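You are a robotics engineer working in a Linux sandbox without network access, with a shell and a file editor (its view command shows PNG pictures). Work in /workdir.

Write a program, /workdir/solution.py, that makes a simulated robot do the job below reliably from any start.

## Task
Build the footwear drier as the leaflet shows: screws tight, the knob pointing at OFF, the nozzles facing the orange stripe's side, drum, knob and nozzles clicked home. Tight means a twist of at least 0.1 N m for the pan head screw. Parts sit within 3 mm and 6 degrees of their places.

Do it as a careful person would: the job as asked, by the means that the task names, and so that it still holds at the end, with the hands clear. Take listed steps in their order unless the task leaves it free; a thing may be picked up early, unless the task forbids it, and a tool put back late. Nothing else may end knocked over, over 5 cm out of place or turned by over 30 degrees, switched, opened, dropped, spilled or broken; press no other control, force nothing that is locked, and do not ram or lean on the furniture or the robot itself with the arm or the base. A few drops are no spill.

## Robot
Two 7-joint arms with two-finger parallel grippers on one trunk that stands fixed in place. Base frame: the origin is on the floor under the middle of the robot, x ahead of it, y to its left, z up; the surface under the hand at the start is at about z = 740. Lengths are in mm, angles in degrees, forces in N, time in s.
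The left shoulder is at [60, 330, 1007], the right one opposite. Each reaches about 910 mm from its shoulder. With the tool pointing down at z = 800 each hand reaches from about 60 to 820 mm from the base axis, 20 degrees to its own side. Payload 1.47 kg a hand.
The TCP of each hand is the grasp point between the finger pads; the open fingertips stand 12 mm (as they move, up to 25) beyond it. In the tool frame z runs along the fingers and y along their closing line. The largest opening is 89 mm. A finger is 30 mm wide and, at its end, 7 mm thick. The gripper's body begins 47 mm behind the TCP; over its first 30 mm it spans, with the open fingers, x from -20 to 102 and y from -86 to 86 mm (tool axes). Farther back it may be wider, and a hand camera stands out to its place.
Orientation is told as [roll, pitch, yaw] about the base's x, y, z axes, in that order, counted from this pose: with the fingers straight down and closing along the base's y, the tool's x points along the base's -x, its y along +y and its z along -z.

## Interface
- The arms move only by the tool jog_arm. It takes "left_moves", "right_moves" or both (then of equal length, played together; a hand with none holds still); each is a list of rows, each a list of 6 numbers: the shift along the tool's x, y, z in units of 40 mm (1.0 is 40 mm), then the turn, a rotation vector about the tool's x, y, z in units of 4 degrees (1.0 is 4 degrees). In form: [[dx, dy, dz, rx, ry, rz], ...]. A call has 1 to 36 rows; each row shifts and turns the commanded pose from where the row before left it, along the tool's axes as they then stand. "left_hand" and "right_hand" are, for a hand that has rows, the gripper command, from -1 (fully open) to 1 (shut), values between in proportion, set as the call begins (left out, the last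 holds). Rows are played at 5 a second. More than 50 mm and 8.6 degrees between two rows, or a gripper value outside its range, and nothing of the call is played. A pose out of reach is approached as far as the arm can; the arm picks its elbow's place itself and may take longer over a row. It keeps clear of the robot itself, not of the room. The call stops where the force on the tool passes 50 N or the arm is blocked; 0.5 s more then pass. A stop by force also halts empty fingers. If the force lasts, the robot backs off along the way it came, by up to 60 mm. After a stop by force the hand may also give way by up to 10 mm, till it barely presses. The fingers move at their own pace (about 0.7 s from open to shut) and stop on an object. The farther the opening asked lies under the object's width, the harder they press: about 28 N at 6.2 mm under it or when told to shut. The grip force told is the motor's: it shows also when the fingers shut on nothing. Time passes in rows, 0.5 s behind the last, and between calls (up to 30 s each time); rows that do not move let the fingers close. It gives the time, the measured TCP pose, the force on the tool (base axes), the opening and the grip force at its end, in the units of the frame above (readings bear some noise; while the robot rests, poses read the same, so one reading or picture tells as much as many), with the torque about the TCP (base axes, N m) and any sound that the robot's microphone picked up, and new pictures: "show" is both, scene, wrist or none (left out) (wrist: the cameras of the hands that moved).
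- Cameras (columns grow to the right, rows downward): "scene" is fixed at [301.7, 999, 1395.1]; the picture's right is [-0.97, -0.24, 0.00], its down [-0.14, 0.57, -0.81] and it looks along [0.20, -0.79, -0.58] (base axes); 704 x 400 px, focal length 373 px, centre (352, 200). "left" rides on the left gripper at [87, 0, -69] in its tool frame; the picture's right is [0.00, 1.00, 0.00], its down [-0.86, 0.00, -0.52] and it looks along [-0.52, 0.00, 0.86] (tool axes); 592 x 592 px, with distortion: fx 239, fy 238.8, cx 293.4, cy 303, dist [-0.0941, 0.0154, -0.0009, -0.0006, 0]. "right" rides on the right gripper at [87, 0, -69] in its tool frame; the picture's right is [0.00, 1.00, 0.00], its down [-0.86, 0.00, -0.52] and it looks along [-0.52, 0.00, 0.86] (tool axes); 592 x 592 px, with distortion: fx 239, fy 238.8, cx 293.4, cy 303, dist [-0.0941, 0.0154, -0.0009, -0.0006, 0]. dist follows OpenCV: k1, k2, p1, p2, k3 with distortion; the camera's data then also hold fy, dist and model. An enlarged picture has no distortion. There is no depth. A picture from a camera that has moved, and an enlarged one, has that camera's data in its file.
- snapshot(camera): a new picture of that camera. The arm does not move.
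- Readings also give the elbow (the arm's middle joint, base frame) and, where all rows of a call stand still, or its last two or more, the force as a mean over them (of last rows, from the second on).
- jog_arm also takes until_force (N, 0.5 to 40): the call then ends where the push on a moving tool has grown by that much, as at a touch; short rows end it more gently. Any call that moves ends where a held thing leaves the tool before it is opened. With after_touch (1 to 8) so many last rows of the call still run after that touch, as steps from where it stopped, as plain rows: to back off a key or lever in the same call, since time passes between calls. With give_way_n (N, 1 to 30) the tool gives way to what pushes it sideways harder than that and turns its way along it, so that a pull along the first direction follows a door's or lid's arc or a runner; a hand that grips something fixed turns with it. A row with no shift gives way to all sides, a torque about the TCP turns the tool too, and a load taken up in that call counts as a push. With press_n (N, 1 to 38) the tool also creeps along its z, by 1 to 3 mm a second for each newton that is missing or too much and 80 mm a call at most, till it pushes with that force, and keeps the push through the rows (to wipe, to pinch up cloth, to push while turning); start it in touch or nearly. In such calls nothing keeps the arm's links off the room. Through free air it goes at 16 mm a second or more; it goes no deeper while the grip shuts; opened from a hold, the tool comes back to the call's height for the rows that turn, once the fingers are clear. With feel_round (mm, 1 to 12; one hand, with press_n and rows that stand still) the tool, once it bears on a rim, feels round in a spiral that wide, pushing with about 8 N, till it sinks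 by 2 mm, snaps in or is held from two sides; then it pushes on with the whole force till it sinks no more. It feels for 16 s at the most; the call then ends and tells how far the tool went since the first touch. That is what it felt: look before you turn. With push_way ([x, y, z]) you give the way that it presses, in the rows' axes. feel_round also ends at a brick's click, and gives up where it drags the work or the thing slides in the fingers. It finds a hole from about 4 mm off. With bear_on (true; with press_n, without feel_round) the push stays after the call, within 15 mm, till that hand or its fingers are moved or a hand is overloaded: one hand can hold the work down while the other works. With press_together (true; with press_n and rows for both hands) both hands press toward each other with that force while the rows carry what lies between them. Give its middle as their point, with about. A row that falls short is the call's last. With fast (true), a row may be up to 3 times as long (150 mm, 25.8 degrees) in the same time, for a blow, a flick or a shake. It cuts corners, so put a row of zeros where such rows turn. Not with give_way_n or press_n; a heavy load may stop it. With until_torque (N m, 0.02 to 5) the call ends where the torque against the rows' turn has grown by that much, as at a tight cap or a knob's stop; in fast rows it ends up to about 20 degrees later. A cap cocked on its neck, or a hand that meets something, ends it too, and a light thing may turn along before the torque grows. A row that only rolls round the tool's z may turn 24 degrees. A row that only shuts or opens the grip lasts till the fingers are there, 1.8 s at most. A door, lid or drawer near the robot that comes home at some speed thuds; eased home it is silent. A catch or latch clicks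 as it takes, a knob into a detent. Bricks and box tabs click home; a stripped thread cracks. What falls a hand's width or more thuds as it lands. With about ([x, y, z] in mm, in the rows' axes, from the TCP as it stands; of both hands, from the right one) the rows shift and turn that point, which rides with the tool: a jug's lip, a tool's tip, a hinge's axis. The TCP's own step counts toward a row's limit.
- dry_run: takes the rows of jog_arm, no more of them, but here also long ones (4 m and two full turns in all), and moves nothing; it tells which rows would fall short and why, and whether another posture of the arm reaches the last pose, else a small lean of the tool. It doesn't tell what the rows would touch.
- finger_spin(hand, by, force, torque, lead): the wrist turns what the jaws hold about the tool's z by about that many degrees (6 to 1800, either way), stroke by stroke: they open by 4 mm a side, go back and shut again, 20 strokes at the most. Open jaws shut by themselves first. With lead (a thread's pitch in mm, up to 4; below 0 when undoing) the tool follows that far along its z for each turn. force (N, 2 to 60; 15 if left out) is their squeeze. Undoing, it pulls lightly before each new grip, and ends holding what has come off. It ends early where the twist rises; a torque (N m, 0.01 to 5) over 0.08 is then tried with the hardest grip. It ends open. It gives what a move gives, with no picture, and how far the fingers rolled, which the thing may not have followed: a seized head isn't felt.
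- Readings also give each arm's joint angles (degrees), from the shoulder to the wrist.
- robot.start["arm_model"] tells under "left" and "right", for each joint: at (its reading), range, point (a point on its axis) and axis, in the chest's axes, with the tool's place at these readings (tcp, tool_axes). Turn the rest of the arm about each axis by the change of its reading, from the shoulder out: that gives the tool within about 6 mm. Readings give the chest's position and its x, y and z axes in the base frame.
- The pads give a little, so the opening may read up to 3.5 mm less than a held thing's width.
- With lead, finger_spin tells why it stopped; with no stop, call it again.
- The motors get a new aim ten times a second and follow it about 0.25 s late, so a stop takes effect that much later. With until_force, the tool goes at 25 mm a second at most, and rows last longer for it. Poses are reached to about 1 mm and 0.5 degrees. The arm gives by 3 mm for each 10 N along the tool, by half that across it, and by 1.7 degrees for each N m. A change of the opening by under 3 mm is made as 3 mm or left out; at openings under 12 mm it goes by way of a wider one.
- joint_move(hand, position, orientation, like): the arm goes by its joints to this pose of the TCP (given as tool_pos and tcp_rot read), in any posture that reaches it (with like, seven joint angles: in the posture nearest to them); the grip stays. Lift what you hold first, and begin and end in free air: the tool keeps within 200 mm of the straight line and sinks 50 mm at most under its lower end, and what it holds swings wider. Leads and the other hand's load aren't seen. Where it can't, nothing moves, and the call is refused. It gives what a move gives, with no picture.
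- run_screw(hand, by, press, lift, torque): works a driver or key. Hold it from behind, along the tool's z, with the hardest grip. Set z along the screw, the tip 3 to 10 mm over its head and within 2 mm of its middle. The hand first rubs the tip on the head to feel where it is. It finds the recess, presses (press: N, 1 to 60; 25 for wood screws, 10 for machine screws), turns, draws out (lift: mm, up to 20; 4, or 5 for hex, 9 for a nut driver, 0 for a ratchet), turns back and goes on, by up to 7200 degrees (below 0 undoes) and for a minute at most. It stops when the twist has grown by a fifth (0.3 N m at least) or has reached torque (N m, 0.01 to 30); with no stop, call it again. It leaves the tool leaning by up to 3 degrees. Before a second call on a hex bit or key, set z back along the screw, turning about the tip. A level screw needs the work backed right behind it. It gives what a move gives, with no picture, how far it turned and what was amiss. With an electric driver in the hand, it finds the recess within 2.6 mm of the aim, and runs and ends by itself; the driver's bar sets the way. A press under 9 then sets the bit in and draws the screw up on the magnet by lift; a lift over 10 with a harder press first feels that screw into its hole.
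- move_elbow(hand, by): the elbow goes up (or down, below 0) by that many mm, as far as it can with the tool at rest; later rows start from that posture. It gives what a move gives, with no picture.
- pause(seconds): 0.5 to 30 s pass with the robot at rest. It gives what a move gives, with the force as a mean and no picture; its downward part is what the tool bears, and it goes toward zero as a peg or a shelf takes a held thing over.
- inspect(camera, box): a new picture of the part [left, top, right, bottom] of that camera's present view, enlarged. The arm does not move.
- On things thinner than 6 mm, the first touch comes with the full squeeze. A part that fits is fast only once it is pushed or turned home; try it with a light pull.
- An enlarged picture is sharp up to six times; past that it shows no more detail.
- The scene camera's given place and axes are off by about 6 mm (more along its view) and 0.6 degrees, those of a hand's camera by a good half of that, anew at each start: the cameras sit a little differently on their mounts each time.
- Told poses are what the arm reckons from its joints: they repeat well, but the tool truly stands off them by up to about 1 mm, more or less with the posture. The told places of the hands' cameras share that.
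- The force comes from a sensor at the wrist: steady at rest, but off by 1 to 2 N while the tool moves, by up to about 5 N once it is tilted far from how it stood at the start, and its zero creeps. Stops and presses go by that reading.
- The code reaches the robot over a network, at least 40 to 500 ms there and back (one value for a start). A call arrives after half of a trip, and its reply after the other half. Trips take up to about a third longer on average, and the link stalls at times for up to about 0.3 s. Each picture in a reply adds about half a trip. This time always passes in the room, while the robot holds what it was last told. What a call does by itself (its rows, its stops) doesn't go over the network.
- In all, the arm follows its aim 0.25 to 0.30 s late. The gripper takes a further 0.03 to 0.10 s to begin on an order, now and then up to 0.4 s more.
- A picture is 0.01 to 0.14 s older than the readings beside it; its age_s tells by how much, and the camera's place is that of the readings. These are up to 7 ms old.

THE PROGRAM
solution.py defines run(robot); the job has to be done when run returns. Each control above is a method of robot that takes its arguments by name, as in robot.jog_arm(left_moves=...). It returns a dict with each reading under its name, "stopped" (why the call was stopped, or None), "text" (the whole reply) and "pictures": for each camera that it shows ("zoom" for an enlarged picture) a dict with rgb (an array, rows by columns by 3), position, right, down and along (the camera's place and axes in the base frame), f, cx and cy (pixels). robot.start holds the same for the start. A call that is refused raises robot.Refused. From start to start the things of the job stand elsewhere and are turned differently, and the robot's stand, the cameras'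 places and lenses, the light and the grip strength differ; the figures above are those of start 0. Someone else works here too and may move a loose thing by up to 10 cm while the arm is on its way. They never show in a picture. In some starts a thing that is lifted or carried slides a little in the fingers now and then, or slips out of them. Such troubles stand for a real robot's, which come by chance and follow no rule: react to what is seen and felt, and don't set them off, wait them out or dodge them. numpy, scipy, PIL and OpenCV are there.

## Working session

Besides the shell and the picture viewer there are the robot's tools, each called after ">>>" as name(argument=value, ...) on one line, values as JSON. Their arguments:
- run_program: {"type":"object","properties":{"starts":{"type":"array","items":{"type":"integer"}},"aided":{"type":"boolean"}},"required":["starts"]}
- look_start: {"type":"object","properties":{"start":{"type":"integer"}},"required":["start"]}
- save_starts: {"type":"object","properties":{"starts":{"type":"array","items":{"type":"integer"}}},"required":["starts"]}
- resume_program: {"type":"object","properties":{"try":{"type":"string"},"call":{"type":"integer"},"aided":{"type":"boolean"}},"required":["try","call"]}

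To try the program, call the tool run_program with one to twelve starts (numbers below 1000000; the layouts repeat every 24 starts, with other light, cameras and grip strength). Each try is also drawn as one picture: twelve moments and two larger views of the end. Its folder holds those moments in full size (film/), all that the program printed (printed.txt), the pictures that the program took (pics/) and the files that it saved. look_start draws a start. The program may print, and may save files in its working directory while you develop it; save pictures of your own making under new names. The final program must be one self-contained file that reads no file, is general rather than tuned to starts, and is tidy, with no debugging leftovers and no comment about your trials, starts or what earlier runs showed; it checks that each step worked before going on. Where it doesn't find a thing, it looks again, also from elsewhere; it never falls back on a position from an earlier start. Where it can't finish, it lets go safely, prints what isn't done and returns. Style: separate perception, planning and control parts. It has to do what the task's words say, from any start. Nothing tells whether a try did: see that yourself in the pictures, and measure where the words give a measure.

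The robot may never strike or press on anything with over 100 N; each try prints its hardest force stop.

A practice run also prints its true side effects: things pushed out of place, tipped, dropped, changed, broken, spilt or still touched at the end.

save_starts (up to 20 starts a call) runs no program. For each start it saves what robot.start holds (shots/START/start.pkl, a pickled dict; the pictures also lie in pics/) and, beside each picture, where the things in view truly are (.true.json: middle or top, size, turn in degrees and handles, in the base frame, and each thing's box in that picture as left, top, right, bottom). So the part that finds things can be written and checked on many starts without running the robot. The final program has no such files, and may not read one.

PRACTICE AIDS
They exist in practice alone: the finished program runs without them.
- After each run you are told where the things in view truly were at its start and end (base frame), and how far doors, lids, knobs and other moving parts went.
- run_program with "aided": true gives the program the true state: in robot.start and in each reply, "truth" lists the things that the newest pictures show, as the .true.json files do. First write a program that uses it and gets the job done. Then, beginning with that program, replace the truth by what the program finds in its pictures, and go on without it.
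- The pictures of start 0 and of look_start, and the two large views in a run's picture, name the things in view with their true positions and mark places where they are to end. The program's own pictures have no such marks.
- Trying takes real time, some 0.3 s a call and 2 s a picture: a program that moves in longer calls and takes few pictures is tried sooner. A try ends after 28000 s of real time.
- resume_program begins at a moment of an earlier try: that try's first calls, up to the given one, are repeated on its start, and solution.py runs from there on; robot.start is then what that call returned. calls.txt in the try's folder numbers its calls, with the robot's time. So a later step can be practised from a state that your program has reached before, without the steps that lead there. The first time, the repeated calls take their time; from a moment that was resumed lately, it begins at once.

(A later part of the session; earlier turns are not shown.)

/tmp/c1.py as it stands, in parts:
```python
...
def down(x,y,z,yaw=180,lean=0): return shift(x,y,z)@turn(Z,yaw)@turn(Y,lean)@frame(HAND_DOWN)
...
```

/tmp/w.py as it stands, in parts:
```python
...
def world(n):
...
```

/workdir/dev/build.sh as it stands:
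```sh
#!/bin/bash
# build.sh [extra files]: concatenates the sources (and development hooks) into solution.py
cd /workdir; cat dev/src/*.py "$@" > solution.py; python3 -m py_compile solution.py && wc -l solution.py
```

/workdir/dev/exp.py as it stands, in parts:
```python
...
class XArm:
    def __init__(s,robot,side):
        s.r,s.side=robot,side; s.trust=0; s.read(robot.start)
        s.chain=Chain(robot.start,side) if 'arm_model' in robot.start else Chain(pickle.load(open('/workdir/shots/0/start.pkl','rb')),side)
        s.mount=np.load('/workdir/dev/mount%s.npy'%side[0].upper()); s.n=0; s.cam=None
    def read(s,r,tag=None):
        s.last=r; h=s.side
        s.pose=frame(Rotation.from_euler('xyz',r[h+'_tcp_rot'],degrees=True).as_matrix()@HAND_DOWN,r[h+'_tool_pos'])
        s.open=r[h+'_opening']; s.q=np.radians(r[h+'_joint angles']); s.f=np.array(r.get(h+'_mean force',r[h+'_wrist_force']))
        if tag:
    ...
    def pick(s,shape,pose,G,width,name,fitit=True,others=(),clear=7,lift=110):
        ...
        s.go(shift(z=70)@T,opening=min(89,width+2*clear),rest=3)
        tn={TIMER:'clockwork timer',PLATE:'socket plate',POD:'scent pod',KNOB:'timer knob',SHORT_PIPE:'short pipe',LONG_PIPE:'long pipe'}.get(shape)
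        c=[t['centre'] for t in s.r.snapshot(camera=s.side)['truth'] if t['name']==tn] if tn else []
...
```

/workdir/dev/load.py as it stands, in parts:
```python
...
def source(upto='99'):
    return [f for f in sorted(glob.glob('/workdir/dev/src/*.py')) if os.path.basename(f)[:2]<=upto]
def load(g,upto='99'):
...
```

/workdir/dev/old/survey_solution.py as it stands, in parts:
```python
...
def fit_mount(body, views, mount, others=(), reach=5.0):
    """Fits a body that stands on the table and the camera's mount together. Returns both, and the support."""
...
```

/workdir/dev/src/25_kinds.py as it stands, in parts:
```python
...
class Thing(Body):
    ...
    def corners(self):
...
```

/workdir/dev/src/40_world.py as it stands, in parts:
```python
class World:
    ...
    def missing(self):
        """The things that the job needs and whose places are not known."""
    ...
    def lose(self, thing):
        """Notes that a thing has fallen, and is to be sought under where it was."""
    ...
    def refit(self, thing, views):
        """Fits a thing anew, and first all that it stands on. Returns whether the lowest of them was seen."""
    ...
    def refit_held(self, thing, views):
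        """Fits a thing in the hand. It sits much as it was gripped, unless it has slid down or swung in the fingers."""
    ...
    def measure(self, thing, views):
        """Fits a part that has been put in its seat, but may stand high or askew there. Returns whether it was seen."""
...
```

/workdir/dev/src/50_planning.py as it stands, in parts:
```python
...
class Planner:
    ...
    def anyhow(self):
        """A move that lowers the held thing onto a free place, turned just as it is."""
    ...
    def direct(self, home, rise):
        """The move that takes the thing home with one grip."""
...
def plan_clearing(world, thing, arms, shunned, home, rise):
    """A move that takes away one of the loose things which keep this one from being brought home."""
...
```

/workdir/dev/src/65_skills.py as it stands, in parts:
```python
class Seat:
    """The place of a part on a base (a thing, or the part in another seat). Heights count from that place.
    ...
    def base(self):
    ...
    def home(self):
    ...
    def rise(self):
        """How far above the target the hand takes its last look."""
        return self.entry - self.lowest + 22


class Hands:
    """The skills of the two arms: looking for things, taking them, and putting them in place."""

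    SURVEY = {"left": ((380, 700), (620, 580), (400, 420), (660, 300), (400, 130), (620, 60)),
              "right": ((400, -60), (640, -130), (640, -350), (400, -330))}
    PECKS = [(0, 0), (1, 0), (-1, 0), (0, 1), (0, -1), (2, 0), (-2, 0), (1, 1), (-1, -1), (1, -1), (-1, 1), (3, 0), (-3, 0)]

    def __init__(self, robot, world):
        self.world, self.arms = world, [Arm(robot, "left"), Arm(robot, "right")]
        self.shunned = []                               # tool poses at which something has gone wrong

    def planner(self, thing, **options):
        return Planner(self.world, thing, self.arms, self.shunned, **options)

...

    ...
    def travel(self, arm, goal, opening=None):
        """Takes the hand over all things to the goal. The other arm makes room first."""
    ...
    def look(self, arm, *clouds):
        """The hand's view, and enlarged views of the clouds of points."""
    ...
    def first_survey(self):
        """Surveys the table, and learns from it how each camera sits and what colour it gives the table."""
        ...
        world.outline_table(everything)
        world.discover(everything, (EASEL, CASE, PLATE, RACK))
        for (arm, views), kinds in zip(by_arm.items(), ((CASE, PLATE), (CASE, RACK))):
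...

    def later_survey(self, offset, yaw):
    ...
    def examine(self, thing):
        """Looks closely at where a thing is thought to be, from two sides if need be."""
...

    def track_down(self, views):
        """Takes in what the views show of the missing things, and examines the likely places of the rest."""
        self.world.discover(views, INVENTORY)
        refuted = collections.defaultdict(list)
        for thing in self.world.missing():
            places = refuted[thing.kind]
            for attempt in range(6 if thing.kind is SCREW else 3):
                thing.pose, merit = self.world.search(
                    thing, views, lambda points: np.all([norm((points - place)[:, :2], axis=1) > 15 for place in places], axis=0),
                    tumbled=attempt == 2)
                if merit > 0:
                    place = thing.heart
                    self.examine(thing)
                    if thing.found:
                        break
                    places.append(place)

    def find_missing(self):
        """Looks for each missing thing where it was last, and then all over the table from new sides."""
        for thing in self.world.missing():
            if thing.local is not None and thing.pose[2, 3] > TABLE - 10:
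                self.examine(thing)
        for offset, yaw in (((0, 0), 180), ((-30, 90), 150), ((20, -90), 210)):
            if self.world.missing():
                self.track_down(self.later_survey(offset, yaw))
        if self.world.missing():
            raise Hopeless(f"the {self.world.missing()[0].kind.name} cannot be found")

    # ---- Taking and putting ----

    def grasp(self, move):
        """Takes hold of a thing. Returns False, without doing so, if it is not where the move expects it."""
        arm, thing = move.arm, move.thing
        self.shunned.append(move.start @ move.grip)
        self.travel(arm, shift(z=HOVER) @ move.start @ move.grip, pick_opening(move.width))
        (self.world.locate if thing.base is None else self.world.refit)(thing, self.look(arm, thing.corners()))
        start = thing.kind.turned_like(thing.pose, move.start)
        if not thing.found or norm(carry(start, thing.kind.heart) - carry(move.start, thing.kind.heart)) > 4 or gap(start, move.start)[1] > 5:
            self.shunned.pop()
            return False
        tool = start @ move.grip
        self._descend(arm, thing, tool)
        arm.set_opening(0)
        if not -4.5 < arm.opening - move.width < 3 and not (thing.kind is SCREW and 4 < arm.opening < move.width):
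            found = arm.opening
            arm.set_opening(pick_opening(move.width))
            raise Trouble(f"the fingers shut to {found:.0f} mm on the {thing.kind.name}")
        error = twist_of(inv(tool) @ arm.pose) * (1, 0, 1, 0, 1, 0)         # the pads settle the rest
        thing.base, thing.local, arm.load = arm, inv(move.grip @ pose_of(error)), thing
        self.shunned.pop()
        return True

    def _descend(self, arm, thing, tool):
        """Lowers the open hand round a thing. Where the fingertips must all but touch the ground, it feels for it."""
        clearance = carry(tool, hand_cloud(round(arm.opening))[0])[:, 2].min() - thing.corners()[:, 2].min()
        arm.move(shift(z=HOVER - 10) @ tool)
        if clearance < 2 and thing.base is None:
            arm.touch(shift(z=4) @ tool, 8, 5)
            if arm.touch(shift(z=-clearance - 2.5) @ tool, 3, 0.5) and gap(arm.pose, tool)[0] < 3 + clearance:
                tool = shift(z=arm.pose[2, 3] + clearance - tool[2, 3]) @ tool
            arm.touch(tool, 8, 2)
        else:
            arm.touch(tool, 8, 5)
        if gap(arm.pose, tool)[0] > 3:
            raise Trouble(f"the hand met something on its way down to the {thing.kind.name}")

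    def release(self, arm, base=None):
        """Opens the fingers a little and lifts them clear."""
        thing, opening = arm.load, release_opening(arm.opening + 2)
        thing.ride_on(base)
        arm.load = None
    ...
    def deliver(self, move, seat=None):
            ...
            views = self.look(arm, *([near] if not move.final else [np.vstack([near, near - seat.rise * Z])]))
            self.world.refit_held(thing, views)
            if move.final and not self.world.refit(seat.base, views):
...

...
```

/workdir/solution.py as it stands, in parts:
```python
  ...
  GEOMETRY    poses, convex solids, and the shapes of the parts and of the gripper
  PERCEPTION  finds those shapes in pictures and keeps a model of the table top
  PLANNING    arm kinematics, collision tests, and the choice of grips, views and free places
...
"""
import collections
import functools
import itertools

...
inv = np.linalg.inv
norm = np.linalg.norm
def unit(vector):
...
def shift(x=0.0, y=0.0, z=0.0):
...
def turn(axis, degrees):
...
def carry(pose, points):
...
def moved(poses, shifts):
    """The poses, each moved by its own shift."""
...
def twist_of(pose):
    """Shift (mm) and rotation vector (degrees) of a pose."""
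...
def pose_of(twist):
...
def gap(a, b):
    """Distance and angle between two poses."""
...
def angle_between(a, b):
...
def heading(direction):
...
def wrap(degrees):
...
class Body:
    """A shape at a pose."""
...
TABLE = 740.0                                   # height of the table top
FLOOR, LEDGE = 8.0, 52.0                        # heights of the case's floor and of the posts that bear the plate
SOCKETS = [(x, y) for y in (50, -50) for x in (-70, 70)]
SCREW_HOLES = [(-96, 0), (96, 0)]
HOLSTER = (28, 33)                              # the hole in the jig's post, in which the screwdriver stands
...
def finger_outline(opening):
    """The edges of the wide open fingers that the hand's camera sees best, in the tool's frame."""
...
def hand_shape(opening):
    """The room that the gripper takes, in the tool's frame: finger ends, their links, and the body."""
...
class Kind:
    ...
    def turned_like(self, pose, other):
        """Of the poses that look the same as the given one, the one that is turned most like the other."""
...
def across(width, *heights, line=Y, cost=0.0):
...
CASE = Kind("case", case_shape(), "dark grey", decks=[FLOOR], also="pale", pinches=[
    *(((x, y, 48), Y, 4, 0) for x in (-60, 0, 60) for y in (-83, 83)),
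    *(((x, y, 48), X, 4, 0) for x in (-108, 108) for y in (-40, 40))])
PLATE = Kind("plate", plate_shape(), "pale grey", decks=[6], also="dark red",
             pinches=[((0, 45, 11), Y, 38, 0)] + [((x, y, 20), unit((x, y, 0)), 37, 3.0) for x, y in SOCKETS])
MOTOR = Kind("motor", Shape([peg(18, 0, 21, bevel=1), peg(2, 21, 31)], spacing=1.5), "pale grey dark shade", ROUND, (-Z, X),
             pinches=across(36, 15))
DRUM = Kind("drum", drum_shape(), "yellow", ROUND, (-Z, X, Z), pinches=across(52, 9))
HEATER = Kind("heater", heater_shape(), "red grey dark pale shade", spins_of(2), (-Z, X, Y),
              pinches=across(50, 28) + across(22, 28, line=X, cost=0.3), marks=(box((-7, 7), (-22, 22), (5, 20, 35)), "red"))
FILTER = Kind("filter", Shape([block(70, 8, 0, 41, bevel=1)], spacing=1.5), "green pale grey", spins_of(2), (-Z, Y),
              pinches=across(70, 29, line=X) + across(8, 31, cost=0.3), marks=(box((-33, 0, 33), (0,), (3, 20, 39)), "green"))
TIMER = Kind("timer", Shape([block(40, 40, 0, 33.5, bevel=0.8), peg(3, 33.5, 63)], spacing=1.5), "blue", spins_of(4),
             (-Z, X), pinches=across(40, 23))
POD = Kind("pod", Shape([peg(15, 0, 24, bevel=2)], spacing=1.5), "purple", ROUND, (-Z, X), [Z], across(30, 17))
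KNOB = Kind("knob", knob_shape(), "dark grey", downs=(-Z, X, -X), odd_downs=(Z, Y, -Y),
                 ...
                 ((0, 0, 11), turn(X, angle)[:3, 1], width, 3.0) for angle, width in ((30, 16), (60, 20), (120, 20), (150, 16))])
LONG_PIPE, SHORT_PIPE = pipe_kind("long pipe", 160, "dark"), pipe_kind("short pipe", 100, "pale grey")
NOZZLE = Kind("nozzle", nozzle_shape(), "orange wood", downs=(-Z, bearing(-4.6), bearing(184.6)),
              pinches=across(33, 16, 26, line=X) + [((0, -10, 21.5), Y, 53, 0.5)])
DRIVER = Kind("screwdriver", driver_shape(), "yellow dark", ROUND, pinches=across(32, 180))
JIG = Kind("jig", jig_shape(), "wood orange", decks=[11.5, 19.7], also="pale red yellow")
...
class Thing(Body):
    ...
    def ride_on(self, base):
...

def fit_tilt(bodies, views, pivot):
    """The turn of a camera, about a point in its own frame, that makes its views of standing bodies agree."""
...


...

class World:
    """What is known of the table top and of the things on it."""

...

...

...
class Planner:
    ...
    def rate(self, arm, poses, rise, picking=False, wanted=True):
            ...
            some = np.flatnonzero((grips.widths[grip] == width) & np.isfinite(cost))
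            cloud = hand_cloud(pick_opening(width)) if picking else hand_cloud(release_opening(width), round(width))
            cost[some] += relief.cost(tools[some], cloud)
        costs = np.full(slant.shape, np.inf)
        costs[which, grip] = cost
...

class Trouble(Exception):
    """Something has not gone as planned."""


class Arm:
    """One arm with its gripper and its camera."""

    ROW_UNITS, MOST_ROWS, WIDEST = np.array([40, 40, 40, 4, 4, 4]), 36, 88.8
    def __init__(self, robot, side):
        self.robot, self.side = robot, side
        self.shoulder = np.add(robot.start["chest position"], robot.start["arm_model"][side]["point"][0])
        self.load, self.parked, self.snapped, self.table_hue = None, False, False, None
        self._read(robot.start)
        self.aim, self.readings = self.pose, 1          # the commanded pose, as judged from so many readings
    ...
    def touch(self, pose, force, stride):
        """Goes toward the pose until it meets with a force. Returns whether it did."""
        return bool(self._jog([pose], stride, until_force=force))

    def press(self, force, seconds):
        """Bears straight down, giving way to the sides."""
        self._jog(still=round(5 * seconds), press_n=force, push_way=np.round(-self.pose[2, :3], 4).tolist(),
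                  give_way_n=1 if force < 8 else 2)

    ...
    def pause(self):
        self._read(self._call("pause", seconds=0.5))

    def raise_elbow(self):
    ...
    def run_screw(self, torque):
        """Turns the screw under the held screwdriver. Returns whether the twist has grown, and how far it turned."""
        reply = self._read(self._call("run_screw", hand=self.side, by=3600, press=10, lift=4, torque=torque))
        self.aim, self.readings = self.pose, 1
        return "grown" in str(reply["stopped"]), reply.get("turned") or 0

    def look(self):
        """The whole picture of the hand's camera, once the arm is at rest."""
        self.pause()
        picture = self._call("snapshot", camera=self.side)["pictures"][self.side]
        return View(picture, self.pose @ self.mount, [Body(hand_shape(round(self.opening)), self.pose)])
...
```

```bash
cd /workdir && cat > dev/edit.py <<'E'
def edit(p,*pairs):
    p=p if '/' in p else __import__('glob').glob('/workdir/dev/src/'+p+'*')[0]
    s=open(p).read()
    for a,b in pairs:
        assert s.count(a)==1,(s.count(a),a); s=s.replace(a,b)
    open(p,'w').write(s)
def cut(p,start,end,new):
    p=p if '/' in p else __import__('glob').glob('/workdir/dev/src/'+p+'*')[0]
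    s=open(p).read(); assert s.count(start)==1,(s.count(start),start); a=s.index(start); b=s.index(end,a+1) if end else len(s)
    open(p,'w').write(s[:a]+new+s[b:])
E
python3 - <<'E'
import sys; sys.path.insert(0,'/workdir/dev')
from edit import *
edit('10',('import collections\n','import collections\nimport copy\n'))
edit('25',('''ROUND, pinches=across(32, 180))''','''ROUND, [X], [-Z], across(32, 180))'''))
edit('30',('def fit_tilt(bodies','''def fit_mount(views, mount, opening):
    """Corrects a camera's place on the hand, and its views, by where they show the wide open fingers."""
    in_hand = [copy.copy(view) for view in views]
    for view in in_hand:
        view.pose, view.screens = mount, []
    fingers = fit(Body(finger_outline(opening), np.eye(4)), in_hand, (4, 4, 4, 0.01, 0.01, 0.01), blur=0.15)[0]
    for view in views:
        view.pose = view.pose @ inv(mount) @ inv(fingers) @ mount
    return inv(fingers) @ mount


def fit_tilt(bodies'''))
edit('50',('''            cloud = hand_cloud(pick_opening(width)) if picking else hand_cloud(release_opening(width), round(width))
            cost[some] += relief.cost(tools[some], cloud)
''','''            opening = pick_opening(width) if picking else release_opening(width)
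            cost[some] += relief.cost(tools[some], hand_cloud(opening, round(width)))
'''))
edit('60',('''class Trouble(Exception):
    """Something has not gone as planned."""
''','''class Trouble(Exception):
    """Something has not gone as planned, and may be tried again."""


class Hopeless(Exception):
    """The job cannot be finished."""
'''),
('''        self.load, self.parked, self.snapped, self.table_hue = None, False, False, None
''','''        self.load, self.parked, self.snapped = None, False, False
        self.table_hue, self.idle_force = None, 0.0     # how its camera shows the table; what its wrist reads in free air
'''),
('''press_n=force, push_way=np.round(-self.pose[2, :3], 4).tolist(),
                  give_way_n''','''press_n=min(force + max(self.idle_force, 0), 38),
                  push_way=np.round(-self.pose[2, :3], 4).tolist(), give_way_n'''),
('''        self._read(self._call("pause", seconds=0.5))
''','''        return self._read(self._call("pause", seconds=0.5))
'''),
('''        self.pause()
        picture''','''        self.idle_force = self.pause()[f"{self.side}_mean force"][2]
        picture'''),
('''Returns whether the twist has grown, and how far it turned."""''','''Returns why it stopped, if it did."""'''),
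('''        return "grown" in str(reply["stopped"]), reply.get("turned") or 0
''','''        return reply["stopped"]
'''))
edit('65',
('''        self.shunned = []                               # tool poses at which something has gone wrong
''','''        self.shunned = []                               # tool poses at which something has gone wrong
        self.holster = Seat(DRIVER, world.one(JIG), shift(*HOLSTER, 11.5), entry=73)
'''),
('''(3, 0), (-3, 0)]
''','''(3, 0), (-3, 0)]
    TORQUE = 0.25                               # N m, to which the screws are tightened
'''),
('''        """How far above the target the hand takes its last look."""
        return self.entry - self.lowest + 22
''','''        """How far above the target the hand takes its last look."""
        return self.entry - self.lowest + 22

    def holds(self, pose, height):
        """Whether a part at this pose sits in the seat, at this height."""
        error = twist_of(inv(self.home) @ self.kind.turned_like(pose, self.home))
        return norm(error[:2]) < 2 and abs(error[2] - height) < 2.5 and norm(error[3:5]) < (12 if self.let_go else 4)

    def take(self, thing, height):
        self.thing, thing.base, thing.local = thing, self.base, self.place @ shift(z=height)
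'''))
cut('65','    def track_down(self','    # ---- Taking and putting','''    def track_down(self, views):
        """Takes in what the views show of the missing things, and examines the likely places of the rest."""
        self.world.discover(views, INVENTORY)
        refuted = collections.defaultdict(list)
        for thing in self.world.missing():
            for tumbled in (False, False, True) + (False,) * 3 * (thing.kind is SCREW):
                pose, merit = self.world.search(thing, views, away_from(refuted[thing.kind]), tumbled)
                if merit > 0:
                    thing.pose = pose
                    self.examine(thing)
                    if thing.found:
                        break
                    refuted[thing.kind].append(carry(pose, thing.kind.heart))

    def find_missing(self):
        """Looks for each missing thing where it was last, and then all over the table from new sides."""
        for thing in self.world.missing():
            if thing.local is not None:
                self.examine(thing)
        for offset, yaw in (((0, 0), 180), ((-30, 90), 150), ((20, -90), 210)):
            if self.world.missing():
                self.track_down(self.later_survey(offset, yaw))
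        if self.world.missing():
            raise Hopeless(f"the {self.world.missing()[0].kind.name} cannot be found")

''')
edit('40',('''class World:''','''def away_from(places):
    """The region that leaves out these places."""
    return lambda points: np.all([norm((points - place)[:, :2], axis=1) > 15 for place in places], axis=0)


class World:'''))
cut('65','    def grasp(self',None,'''    def grasp(self, move):
        """Takes hold of a thing. Returns False, without doing so, if it is not where the move expects it."""
        arm, thing = move.arm, move.thing
        with self.shunning(move.start @ move.grip):
            self.travel(arm, shift(z=HOVER) @ move.start @ move.grip, pick_opening(move.width))
            (self.world.locate if thing.base is None else self.world.refit)(thing, self.look(arm, thing.corners()))
            start = thing.kind.turned_like(thing.pose, move.start)
            distance, angle = gap(start @ shift(*thing.kind.heart), move.start @ shift(*thing.kind.heart))
            if not thing.found or distance > 4 or angle > 5:
                return False
            self._descend(arm, thing, start @ move.grip)
            arm.set_opening(0)
            if not -4.5 - 3 * (thing.kind is SCREW) < arm.opening - move.width < 3:
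                width = arm.opening
                arm.set_opening(pick_opening(move.width))
                raise Trouble(f"the fingers shut to {width:.0f} mm on the {thing.kind.name}")
        error = twist_of(inv(start @ move.grip) @ arm.pose) * (1, 0, 1, 0, 1, 0)        # the pads settle the rest
        thing.base, thing.local, arm.load = arm, inv(move.grip @ pose_of(error)), thing
        return True

    @contextlib.contextmanager
    def shunning(self, tool):
        """Keeps later plans away from this pose of the tool, if trouble arises."""
        try:
            yield
        except Trouble:
            self.shunned.append(tool)
            raise

    def _descend(self, arm, thing, tool):
        """Lowers the open hand round a thing. Where the fingertips must all but touch the ground, it feels for it."""
        clearance = carry(tool, hand_cloud(round(arm.opening))[0])[:, 2].min() - thing.corners()[:, 2].min()
        arm.move(shift(z=HOVER - 10) @ tool)
        if clearance < 2 and thing.base is None and not arm.touch(shift(z=2) @ tool, 8, 5):
            if arm.touch(shift(z=-clearance - 2.5) @ tool, 3, 0.5) and arm.pose[2, 3] < tool[2, 3] + 2:
                tool = shift(z=arm.pose[2, 3] + max(clearance, 0.8) - tool[2, 3]) @ tool
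        arm.touch(tool, 8, 5)
        if gap(arm.pose, tool)[0] > 3:
            raise Trouble(f"the hand met something on its way down to the {thing.kind.name}")

    def release(self, arm, base=None):
        """Opens the fingers a little and lifts them clear."""
        arm.load.ride_on(base)
        arm.load = None
        arm.set_opening(release_opening(arm.opening + 1))
        arm.rise(10, stride=5)
        arm.rise(HOVER - 10)

    def deliver(self, move, seat=None):
        """Carries the held thing to the move's goal; if it has slid too far for that, it is set down elsewhere."""
        arm, thing = move.arm, move.thing
        for _ in range(4):
            rise = seat.rise if move.final else HOVER
            self.travel(arm, shift(z=rise) @ move.goal @ move.grip)
            foot = thing.corners()[thing.corners()[:, 2] < thing.corners()[:, 2].min() + 50]
            views = self.look(arm, np.vstack([foot, foot - move.final * rise * Z]))
            self.world.refit_held(thing, views)
            if move.final and not self.world.refit(seat.base, views):
                raise Trouble(f"the {seat.base.kind.name} is not where it was")
            goal = thing.kind.turned_like(seat.target, move.goal) if move.final else move.goal
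            distance, angle = gap(goal @ inv(thing.local), move.goal @ move.grip)
            if distance < 6 and angle < 4:
                return self.insert(arm, seat, goal) if move.final else self.set_down(arm, goal)
            planner = self.planner(thing)
            move = move.final and planner.direct(seat.target, seat.rise) or planner.aside()
            if move is None:
                break
        raise Trouble(f"the {thing.kind.name} sits badly in the fingers")

    def set_down(self, arm, goal):
        tool = goal @ inv(arm.load.local)
        arm.move(shift(z=25) @ tool)
        if not arm.touch(shift(z=4) @ tool, 6, 3):
            arm.touch(shift(z=-4) @ tool, 3, 0.7)
        thing = arm.load
        self.release(arm)
        thing.pose = goal

    def insert(self, arm, seat, goal):
        """Lowers the held part into its seat, trying round about if it lands on the rim, and checks that it is in."""
        thing, delicate = arm.load, seat.let_go is not None
        tool, spacing = shift(z=-seat.lowest) @ goal @ inv(thing.local), 1.0 if delicate else 1.8
        sight = unit((thing.heart - carry(arm.pose, arm.mount[:3, 3])) * (1, 1, 0))
        arm.snapped, height = False, seat.entry + 11
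        with self.shunning(tool):
            for along, aside in self.PECKS:
                aim = moved(tool, spacing * (along * sight + aside * np.cross(Z, sight)))
                arm.move(shift(z=height + 4) @ aim, stride=10)
                if delicate:
                    arm.touch(shift(z=seat.entry + 3) @ aim, 3, 2)
                    arm.touch(shift(z=seat.lowest) @ aim, 2, 0.5)
                else:
                    arm.touch(shift(z=seat.lowest - 1) @ aim, 4, 1.5)
                    arm.press(6, 2.5)
                height = arm.pose[2, 3] - tool[2, 3]
                if height < seat.entry - 2.3:
                    break
                arm.rise(4 if delicate else 6, stride=3)
            else:
                raise Trouble(f"the {thing.kind.name} does not go into its seat")
            if not delicate:
                if height > seat.loose + 1:
                    arm.press(14, 3)
                arm.ease()
                if arm.pose[2, 3] - tool[2, 3] > seat.loose + 4:
                    raise Trouble(f"the {thing.kind.name} sticks above its seat")
            seat.clicked = arm.snapped
            self.release(arm)
            seat.take(thing, 0 if seat.clicked else seat.loose)
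            self.confirm(arm, seat, 0 if seat.clicked else seat.loose)

    def is_seated(self, arm, seat, height):
        """Looks whether the part stands in its seat at this height, from elsewhere too if it does not seem to."""
        thing, views, expected = seat.thing, [], seat.thing.local
        for attempt in range(3):
            if attempt:
                thing.local = expected
                arm, tool = plan_view(self.arms, self.world, thing, [view.eye for view in views])
                if arm is None:
                    break
                self.travel(arm, tool)
            views += self.look(arm, thing.corners())
            if self.world.measure(thing, views) and seat.holds(thing.pose, height):
                if not seat.loose:
                    thing.local = seat.place
                return True
        return False

    def confirm(self, arm, seat, height):
        """Makes sure that the part is in its seat; if it is not, it counts as missing again."""
        if not self.is_seated(arm, seat, height):
            thing, seat.thing, seat.clicked = seat.thing, None, False
            thing.ride_on(None)
            thing.found = False
            raise Trouble(f"the {thing.kind.name} is not in its seat")

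    def click(self, seat):
        """Presses a part home with the shut fingertips, ever harder till it clicks."""
        thing = seat.thing
        arm, tool = plan_press(self.arms, Relief(self.world.besides()), carry(thing.pose, thing.kind.height * Z))
        if arm is None:
            raise Trouble(f"no hand can press on the {thing.kind.name}")
        self.travel(arm, shift(z=25) @ tool, 0)
        arm.snapped, arm.idle_force = False, 0.0
        arm.move(shift(z=8) @ tool)
        arm.touch(shift(z=-8) @ tool, 3, 1.5)
        for force in (12, 22, 31, 38, 38):
            if not arm.snapped:
                arm.press(force, 2.5)
        arm.ease()
        arm.rise(10, stride=5)
        arm.rise(HOVER - 20)
        seat.clicked = arm.snapped
        if not seat.clicked:
            raise Trouble(f"the {thing.kind.name} has not clicked")
        thing.local = moved(thing.local, (seat.place - thing.local)[2, 3] * Z)
        self.confirm(arm, seat, 0)

    def straighten(self, seat):
        """Turns a seated part till it points the right way."""
        thing = seat.thing
        for _ in range(4):
            error = twist_of(inv(thing.pose) @ seat.home)[5]
            if abs(error) < 2.5:
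                return
            move = self.planner(thing).direct(thing.pose @ turn(Z, error), 0)
            if move is None:
                break
            if self.grasp(move):
                try:
                    move.arm.move(thing.pose @ turn(Z, twist_of(inv(thing.pose) @ seat.home)[5]) @ inv(thing.local), stride=2)
                finally:
                    self.release(move.arm, seat.base)
                self.confirm(move.arm, seat, 0)
        raise Trouble(f"the {thing.kind.name} does not point the right way")

    def drag(self, arm, path):
        """Draws the held case along the path, with the gripped wall a little off the table."""
        case, grip = arm.load, inv(arm.load.local)
        try:
            for pose in path:
                if arm.touch(shift(z=3) @ pose @ grip, 25, 5):
                    break
            arm.touch(shift(z=-3) @ arm.aim, 10, 1)
        finally:
            self.release(arm)
            case.pose = shift(*case.pose[:2, 3], TABLE) @ turn(Z, heading(case.pose[:3, 0]))
        self.examine(case)

    def drive(self, move, seat):
        """Sets the held screwdriver on a screw and turns it. Returns whether the screw is then tight and down."""
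        arm, driver, screw = move.arm, move.thing, seat.thing
        self.travel(arm, shift(z=20) @ move.goal @ move.grip)
        views = self.look(arm, np.vstack([screw.corners(), driver.pose[:3, 3] + 30 * Z]))
        if not self.world.refit_held(driver, views) or not self.world.measure(screw, views):
            raise Trouble("the screw and the screwdriver's tip are not both seen")
        upright = pointing_down((0, 0, 0), heading(-arm.aim[:3, 0]))
        on_head = moved(upright, carry(screw.pose, SCREW.height * Z) - carry(upright, driver.local[:3, 3]))
        arm.move(shift(z=15) @ on_head)
        arm.move(shift(z=6) @ on_head, stride=5)
        stopped = next(filter(None, (arm.run_screw(self.TORQUE) for _ in range(8))), "")
        sunk = on_head[2, 3] - arm.pose[2, 3]
        screw.local = seat.place @ shift(z=np.clip((screw.local - seat.place)[2, 3] - sunk, 0, seat.loose))
        arm.rise(8, stride=4)
        arm.rise(22)
        views = self.look(arm, np.vstack([screw.corners(), driver.pose[:3, 3] + 30 * Z]))
        self.world.refit_held(driver, views)
        return self.world.measure(screw, views) and "grown" in stopped and (screw.local - seat.place)[2, 3] < 1.5

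    def free(self, arm):
        """Leaves the hand empty: the screwdriver goes back to its holster, a part onto the table."""
        thing = arm.load
        if thing is None:
            return
        arm.pause()
        if arm.is_empty():
            arm.load = None
            return self.world.lose(thing)
        planner = self.planner(thing)
        move = thing.kind is DRIVER and planner.direct(self.holster.target, self.holster.rise)
        if move:
            return self.deliver(move, self.holster)
        move = planner.aside() or planner.anyhow()
        if move is None:
            raise Trouble(f"there is no room to set the {thing.kind.name} down")
        self.travel(arm, shift(z=HOVER) @ move.goal @ move.grip)
        self.set_down(arm, move.goal)
''')
edit('10',('import copy\n','import contextlib\nimport copy\n'))
E
cat > dev/src/70_job.py <<'E'


# ======================================================================================================
# JOB
# ======================================================================================================

class Job:
    """The leaflet's steps. Each can be taken up again from wherever it was left."""

    TRIES = 8

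    def __init__(self, robot):
        self.world = World()
        self.hands = Hands(robot, self.world)
        case = self.world.one(CASE)
        motor = Seat(MOTOR, case, shift(0, 12, FLOOR), entry=7.5)
        drum = Seat(DRUM, motor, shift(z=23), entry=9, loose=1)
        heaters = [Seat(HEATER, case, shift(x, 0, FLOOR), entry=14) for x in (-58, 58)]
        air_filter = Seat(FILTER, case, shift(0, 60, FLOOR), entry=14.5)
        timer = Seat(TIMER, case, shift(0, -48, FLOOR), entry=9)
        self.plate = plate = Seat(PLATE, case, shift(z=LEDGE), entry=7)
        screws = [Seat(SCREW, plate, shift(*at, -10), entry=16, loose=6, let_go=12) for at in SCREW_HOLES]
        pod = Seat(POD, plate, shift(0, 45, 6), entry=9)
        knob = Seat(KNOB, timer, shift(z=LEDGE + 7.7 - FLOOR), entry=13, loose=0.9)
        pipes = [Seat(LONG_PIPE if at[1] > 0 else SHORT_PIPE, plate, shift(*at, 6), entry=24) for at in SOCKETS]
        nozzles = [Seat(NOZZLE, pipe, shift(z=pipe.kind.height - 14), entry=14, loose=4.8) for pipe in reversed(pipes)]
        self.steps = [
            ("find the parts", self.take_stock, [None]),
            ("set the case within reach", self.bring_case_near, [None]),
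            ("put the motor in its ring", self.install, [motor]),
            ("click the drum on the motor", self.snap_on, [drum]),
            ("put the heaters in", self.install, heaters),
            ("put the filter and the timer in", self.install, [air_filter, timer]),
            ("put the plate on", self.install, [plate]),
            ("put the screws in their holes", self.install, screws),
            ("tighten the screws", self.tighten, screws),
            ("put the screwdriver back", self.install, [self.hands.holster]),
            ("put the scent pod in", self.install, [pod]),
            ("click the knob on, pointing at OFF", self.snap_on, [knob]),
            ("put the pipes in", self.install, pipes),
            ("click the nozzles on, facing the stripe", self.snap_on, nozzles)]

    def run(self):
        done = 0
        try:
            for _, step, seats in self.steps:
                for seat in seats:
                    self.persist(step, seat)
                done += 1
            print("The footwear drier is built.")
        except Hopeless as reason:
            print(f"Stopped, as {reason}. Not done: {'; '.join(name for name, _, _ in self.steps[done:])}.")
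        finally:
            self.stand_clear()

    def persist(self, step, seat):
        """Carries out a step. After trouble it empties the hands, finds what is missing and tries again."""
        trouble = None
        for _ in range(self.TRIES):
            try:
                if trouble:
                    for arm in self.hands.arms:
                        self.hands.free(arm)
                return step() if seat is None else step(seat)
            except Trouble as new_trouble:
                trouble = new_trouble
        raise Hopeless(str(trouble))

    def stand_clear(self):
        for arm in self.hands.arms:
            for action in (self.hands.free, self.hands.free, self.hands.park):
                with contextlib.suppress(Trouble):
                    action(arm)

    def take_stock(self):
        if self.world.edges is None:
            self.hands.track_down(self.hands.first_survey())
        self.hands.find_missing()

    def carry_out(self, move, seat=None):
        if self.hands.grasp(move):
            self.hands.deliver(move, seat)

    def bring_case_near(self):
        """Draws the case to where the left hand can stand upright over all of it, after clearing the way."""
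        hands, arm = self.hands, self.hands.arms[0]
        for _ in range(14):
            hands.find_missing()
            path, blockers = case_place(self.world, arm.shoulder)
            if gap(path[0], path[-1])[0] < 1 and gap(path[0], path[-1])[1] < 1:
                return
            if blockers:
                keep_out = [Body(CASE.shape, pose) for pose in path]
                move = next(filter(None, (hands.planner(thing).aside(keep_out) for thing in blockers)), None)
            else:
                move = plan_drag(self.world, arm, path, hands.shunned)
            if move is None:
                return
            if blockers:
                self.carry_out(move)
            elif hands.grasp(move):
                hands.drag(arm, path)

    def install(self, seat):
        """Brings a part to its seat, by way of the table and after clearing the way where that is needed."""
        hands, last = self.hands, None
        for arm in hands.arms:
            hands.free(arm)
        for _ in range(12):
            if seat.thing is not None and seat.thing.base is seat.base:
                return
            hands.find_missing()
            parts = [thing for thing in self.world.all_of(seat.kind) if thing.base is None]
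            parts.sort(key=lambda thing: (thing is not last, thing.pose[2, 2] < 0.9, norm(thing.heart - seat.home[:3, 3])))
            for part in parts:
                if seat.holds(part.pose, seat.loose):
                    return seat.take(part, seat.loose)
            plans = itertools.chain(
                (hands.planner(part).toward(seat.target, seat.rise) for part in parts),
                (plan_clearing(self.world, part, hands.arms, hands.shunned, seat.target, seat.rise) for part in parts))
            move = next(filter(None, plans), None)
            if move is None:
                for part in parts:
                    hands.examine(part)
                raise Trouble(f"no way is found to bring the {seat.kind.name} to its seat")
            last = move.thing if move.thing in parts else last
            self.carry_out(move, seat)
        raise Trouble(f"the {seat.kind.name} has not come to its seat")

    def snap_on(self, seat):
        self.install(seat)
        if not seat.clicked:
            self.hands.click(seat)
        if len(seat.kind.spins) == 1:
            self.hands.straighten(seat)

    def tighten(self, seat):
        """Takes the screwdriver from behind, anew if it has swung in the fingers, and drives the screw home."""
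        hands, driver = self.hands, self.world.one(DRIVER)
        for _ in range(5):
            if driver.base not in hands.arms or angle_between(driver.local[:3, 2], -Z) > 1.5:
                self.install(hands.holster)
            over_head = seat.home @ shift(z=seat.loose + SCREW.height + 6)
            move = hands.planner(driver, grips=Grips([pointing_down((0, 0, 180))], [32], [0])).direct(over_head, 20)
            if move is None:
                raise Trouble("the screwdriver cannot be brought over the screw")
            if (driver.base is move.arm or hands.grasp(move)) and hands.drive(move, seat):
                return
        raise Trouble("the screw does not get tight")


def run(robot):
    Job(robot).run()
E
cat > dev/hook.py <<'E'


# ---------------- development hook: logging, records for replay, saved states ----------------
import os, pickle, time, resource, traceback
_LOG = open('log.txt', 'w', buffering=1); _S = dict(t=0, n=0, truth=[], job=None, views=[])
def r1(x, n=1): return np.round(np.asarray(x, float), n).tolist()
def log(*a): print('%6.1f #%d' % (_S['t'], _S['n']), *a, file=_LOG)
_NAMES = {'drier case': CASE, 'socket plate': PLATE, 'blower motor': MOTOR, 'blower drum': DRUM, 'heater block': HEATER, 'air filter': FILTER, 'clockwork timer': TIMER, 'scent pod': POD, 'timer knob': KNOB, 'long pipe': LONG_PIPE, 'short pipe': SHORT_PIPE, 'pan head screw': SCREW, 'air nozzle': NOZZLE}
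def err(thing):
    c = [t for t in _S['truth'] if _NAMES.get(t['name']) is thing.kind]
    if not c or thing.local is None: return ''
    t = min(c, key=lambda t: norm(t['centre'] - thing.centre))
    return 'ERR%s tilt %d/%s' % (r1(thing.centre - t['centre']), angle_between(thing.pose[:3, 2], Z), t.get('tilt', 0)) + (' yaw%+d' % wrap(heading(thing.pose[:3, 0]) - t['yaw']) if len(thing.kind.spins) == 1 else '')
_call0 = Arm._call
def _call(self, name, **k):
    try: r = _call0(self, name, **k)
    except Trouble as t: log('REFUSED', t); raise
    _S['n'] += 1; _S['t'] = r.get('time_s', _S['t'])
    if r.get('truth'): _S['truth'] = r['truth'] + (_S['truth'] if name == 'inspect' else [])
    o = {a: b for a, b in k.items() if a in ('until_force', 'press_n', 'by')}; s = self.side
    if 'pictures' in r and name in ('snapshot', 'inspect'): return r
    if o or r.get('stopped') or r.get('heard'):
        log('   .', s[0], name[:4], *('%s=%.3g' % (a[:5], b) for a, b in o.items()), r[s + '_tool_pos'], 'F', r[s + '_wrist_force'], 'o', r[s + '_opening'], (r.get('stopped') or '')[:150].replace('the push on the tool has grown', 'TOUCH'), r.get('heard') or '', r.get('turned') or '')
    return r
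Arm._call = _call
def _wrap(cls, name, before=None, after=None):
    f = getattr(cls, name)
    def g(*a, **k):
        t = time.process_time(); pre = before(*a, **k) if before else None
        r = f(*a, **k)
        if after: log(after(r, pre, *a, **k), '[%.0fs]' % (time.process_time() - t) if time.process_time() - t > 3 else '')
        return r
    setattr(cls, name, g)
def desc(m):
    if not m: return 'NONE'
    a, b = m.start @ m.grip, m.goal @ m.grip; P = Posture(m.arm.shoulder, np.array([a, b]))
    return '%s %s c%.1f w%d lean %d/%d tw %d/%d %s->%s %s' % (m.thing.kind.name, m.arm.side[0], m.cost, m.width, angle_between(a[:3, 2], -Z), angle_between(b[:3, 2], -Z), *P.twist, r1(a[:3, 3], 0), r1(b[:3, 3], 0), 'FINAL' if m.final else '')
_fit0 = fit; _FITS = []
def fit(*a, **k):
    r = _fit0(*a, **k); _FITS.append(round(r[1], 2)); return r
def dump(tag, world, thing, views):
    """everything needed to repeat a fit offline"""
    def v(x):
        x = copy.copy(x); d = dict(x.__dict__, rgb=cv2.imencode('.png', x.rgb)[1], screens=[(b.pose, next(o for o in range(100) if hand_shape(o) is b.shape)) for b in x.screens])
        if x.labels is not None: d['labels'] = cv2.imencode('.png', x.labels)[1]
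        return d
    os.makedirs('d', exist_ok=True)
    pickle.dump(dict(state=state(_S['job']), index=thing and world.things.index(thing), views=[v(x) for x in views], truth=_S['truth']), open('d/%04d_%s.pkl' % (_S['n'], tag), 'wb'))
def state(job):
    w, arms = job.world, job.hands.arms; ref = lambda b: None if b is None else ('a', arms.index(b)) if b in arms else ('t', w.things.index(b))
    seats = [s for _, _, ss in job.steps for s in ss if s]
    return dict(edges=w.edges, things=[(t.local, ref(t.base), t.found) for t in w.things], seats=[(ref(s.thing), s.clicked) for s in seats], shunned=job.hands.shunned,
                arms=[{k: ref(x) if k == 'load' else x for k, x in a.__dict__.items() if k != 'robot'} for a in arms], n=_S['n'], step=_S.get('step'))
def restore(job, st):
    w, arms = job.world, job.hands.arms; de = lambda r: None if r is None else (arms if r[0] == 'a' else w.things)[r[1]]
    w.edges = st['edges']; job.hands.shunned[:] = st['shunned']
    for t, (l, b, f) in zip(w.things, st['things']): t.local, t.base, t.found = l, de(b), f
    for s, (t, c) in zip([s for _, _, ss in job.steps for s in ss if s], st['seats']): s.thing, s.clicked = de(t), c
    for a, d in zip(arms, st['arms']): a.__dict__.update(d); a.load = de(d['load'])
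def _pre(tag):
    def pre(w, thing, views): dump(tag, w, thing, views); _FITS.clear(); return thing.pose.copy()
    return pre
def _delta(pre, t): return r1(np.r_[t.centre - carry(pre, t.shape.centre), twist_of(inv(pre) @ t.kind.turned_like(t.pose, pre))[3:]])
_wrap(World, 'locate', _pre('locate'), lambda r, pre, w, t, v: '  locate %s %.2f at %s d%s %s' % (t.kind.name, r, r1(t.heart, 0), _delta(pre, t), err(t)))
_wrap(World, 'refit_held', _pre('held'), lambda r, pre, w, t, v: '  held %s %s d%s %s' % (t.kind.name, _FITS, _delta(pre, t), err(t)))
_wrap(World, 'measure', _pre('measure'), lambda r, pre, w, t, v: '  measure %s %s d%s %s' % (t.kind.name, _FITS, _delta(pre, t), err(t)))
_wrap(World, 'refit', lambda w, t, v: t.pose.copy(), lambda r, pre, w, t, v: '    refit %s %s d%s %s' % (t.kind.name, _FITS[-1], _delta(pre, t), err(t)))
_wrap(World, 'discover', lambda w, v, k: len(k) > 4 and dump('survey', w, None, v), lambda r, pre, w, v, k: 'discover; missing %s' % [t.kind.name for t in w.missing()] if len(k) > 4 else '')
_wrap(Hands, 'grasp', lambda h, m: log('GRASP', desc(m)), lambda r, pre, h, m: '  grasped %s o %.1f' % (r, m.arm.opening))
_wrap(Hands, 'insert', lambda h, a, s, g: log(' insert: tool z at place %.1f entry %.1f loose %.1f idle %.1f' % ((g @ inv(a.load.local))[2, 3] - s.lowest, s.entry, s.loose, a.idle_force)))
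_wrap(Hands, 'click', lambda h, s: log(' click', s.kind.name))
_wrap(Hands, 'drag', lambda h, a, p: log(' drag', r1(p[0][:2, 3], 0), r1(p[-1][:2, 3], 0), round(gap(p[0], p[-1])[1])))
_wrap(Hands, 'examine', lambda h, t: log('EXAMINE', t.kind.name, r1(t.heart, 0)))
_wrap(Hands, 'survey', lambda h, *a: log('SURVEY', a))
_wrap(Arm, 'unwind', lambda h, *a: log('UNWIND'))
_wrap(Planner, 'toward', None, lambda r, pre, p, *a: ' plan ' + ('ok' if r else 'NONE ' + p.kind.name))
_t0 = Trouble.__init__
def _trouble(self, *a): Exception.__init__(self, *a); log('TROUBLE', *a); dump('trouble', _S['job'].world, None, [])
Trouble.__init__ = _trouble
_persist0 = Job.persist
def _persist(self, step, seat):
    _S['count'] = _S.get('count', -1) + 1; _S['step'] = _S['count']
    if _S['count'] < _S.get('skip', 0): return
    if _S['count'] > _S.get('stop', 99): raise Hopeless('asked to stop')
    log('STEP', _S['count'], step.__name__, seat.kind.name if seat else '', 'cpu %.0f rss %d' % (time.process_time(), resource.getrusage(0).ru_maxrss / 1000))
    dump('step%d' % _S['count'], self.world, None, [])
    return _persist0(self, step, seat)
Job.persist = _persist
def run(robot):
    resumed = 'arm_model' not in robot.start
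    if resumed:
        st = pickle.load(open(open('/workdir/dev/resume.txt').read().strip(), 'rb'))['state']
        s0 = pickle.load(open('/workdir/shots/0/start.pkl', 'rb')); robot.start = {**s0, **{k: v for k, v in robot.start.items() if k != 'pictures'}}
    job = _S['job'] = Job(robot)
    if os.path.exists('/workdir/dev/stop.txt'): _S['stop'] = int(open('/workdir/dev/stop.txt').read())
    if resumed: restore(job, st); _S['skip'], _S['n'] = st['step'], st['n']
    try: job.run()
    except Exception: log('CRASH', traceback.format_exc()); raise
    log('END cpu %.0f rss %d' % (time.process_time(), resource.getrusage(0).ru_maxrss / 1000))
E
dev/build.sh dev/hook.py; python3 -m pyflakes solution.py 2>/dev/null | head
```

```text
2355 solution.py
```

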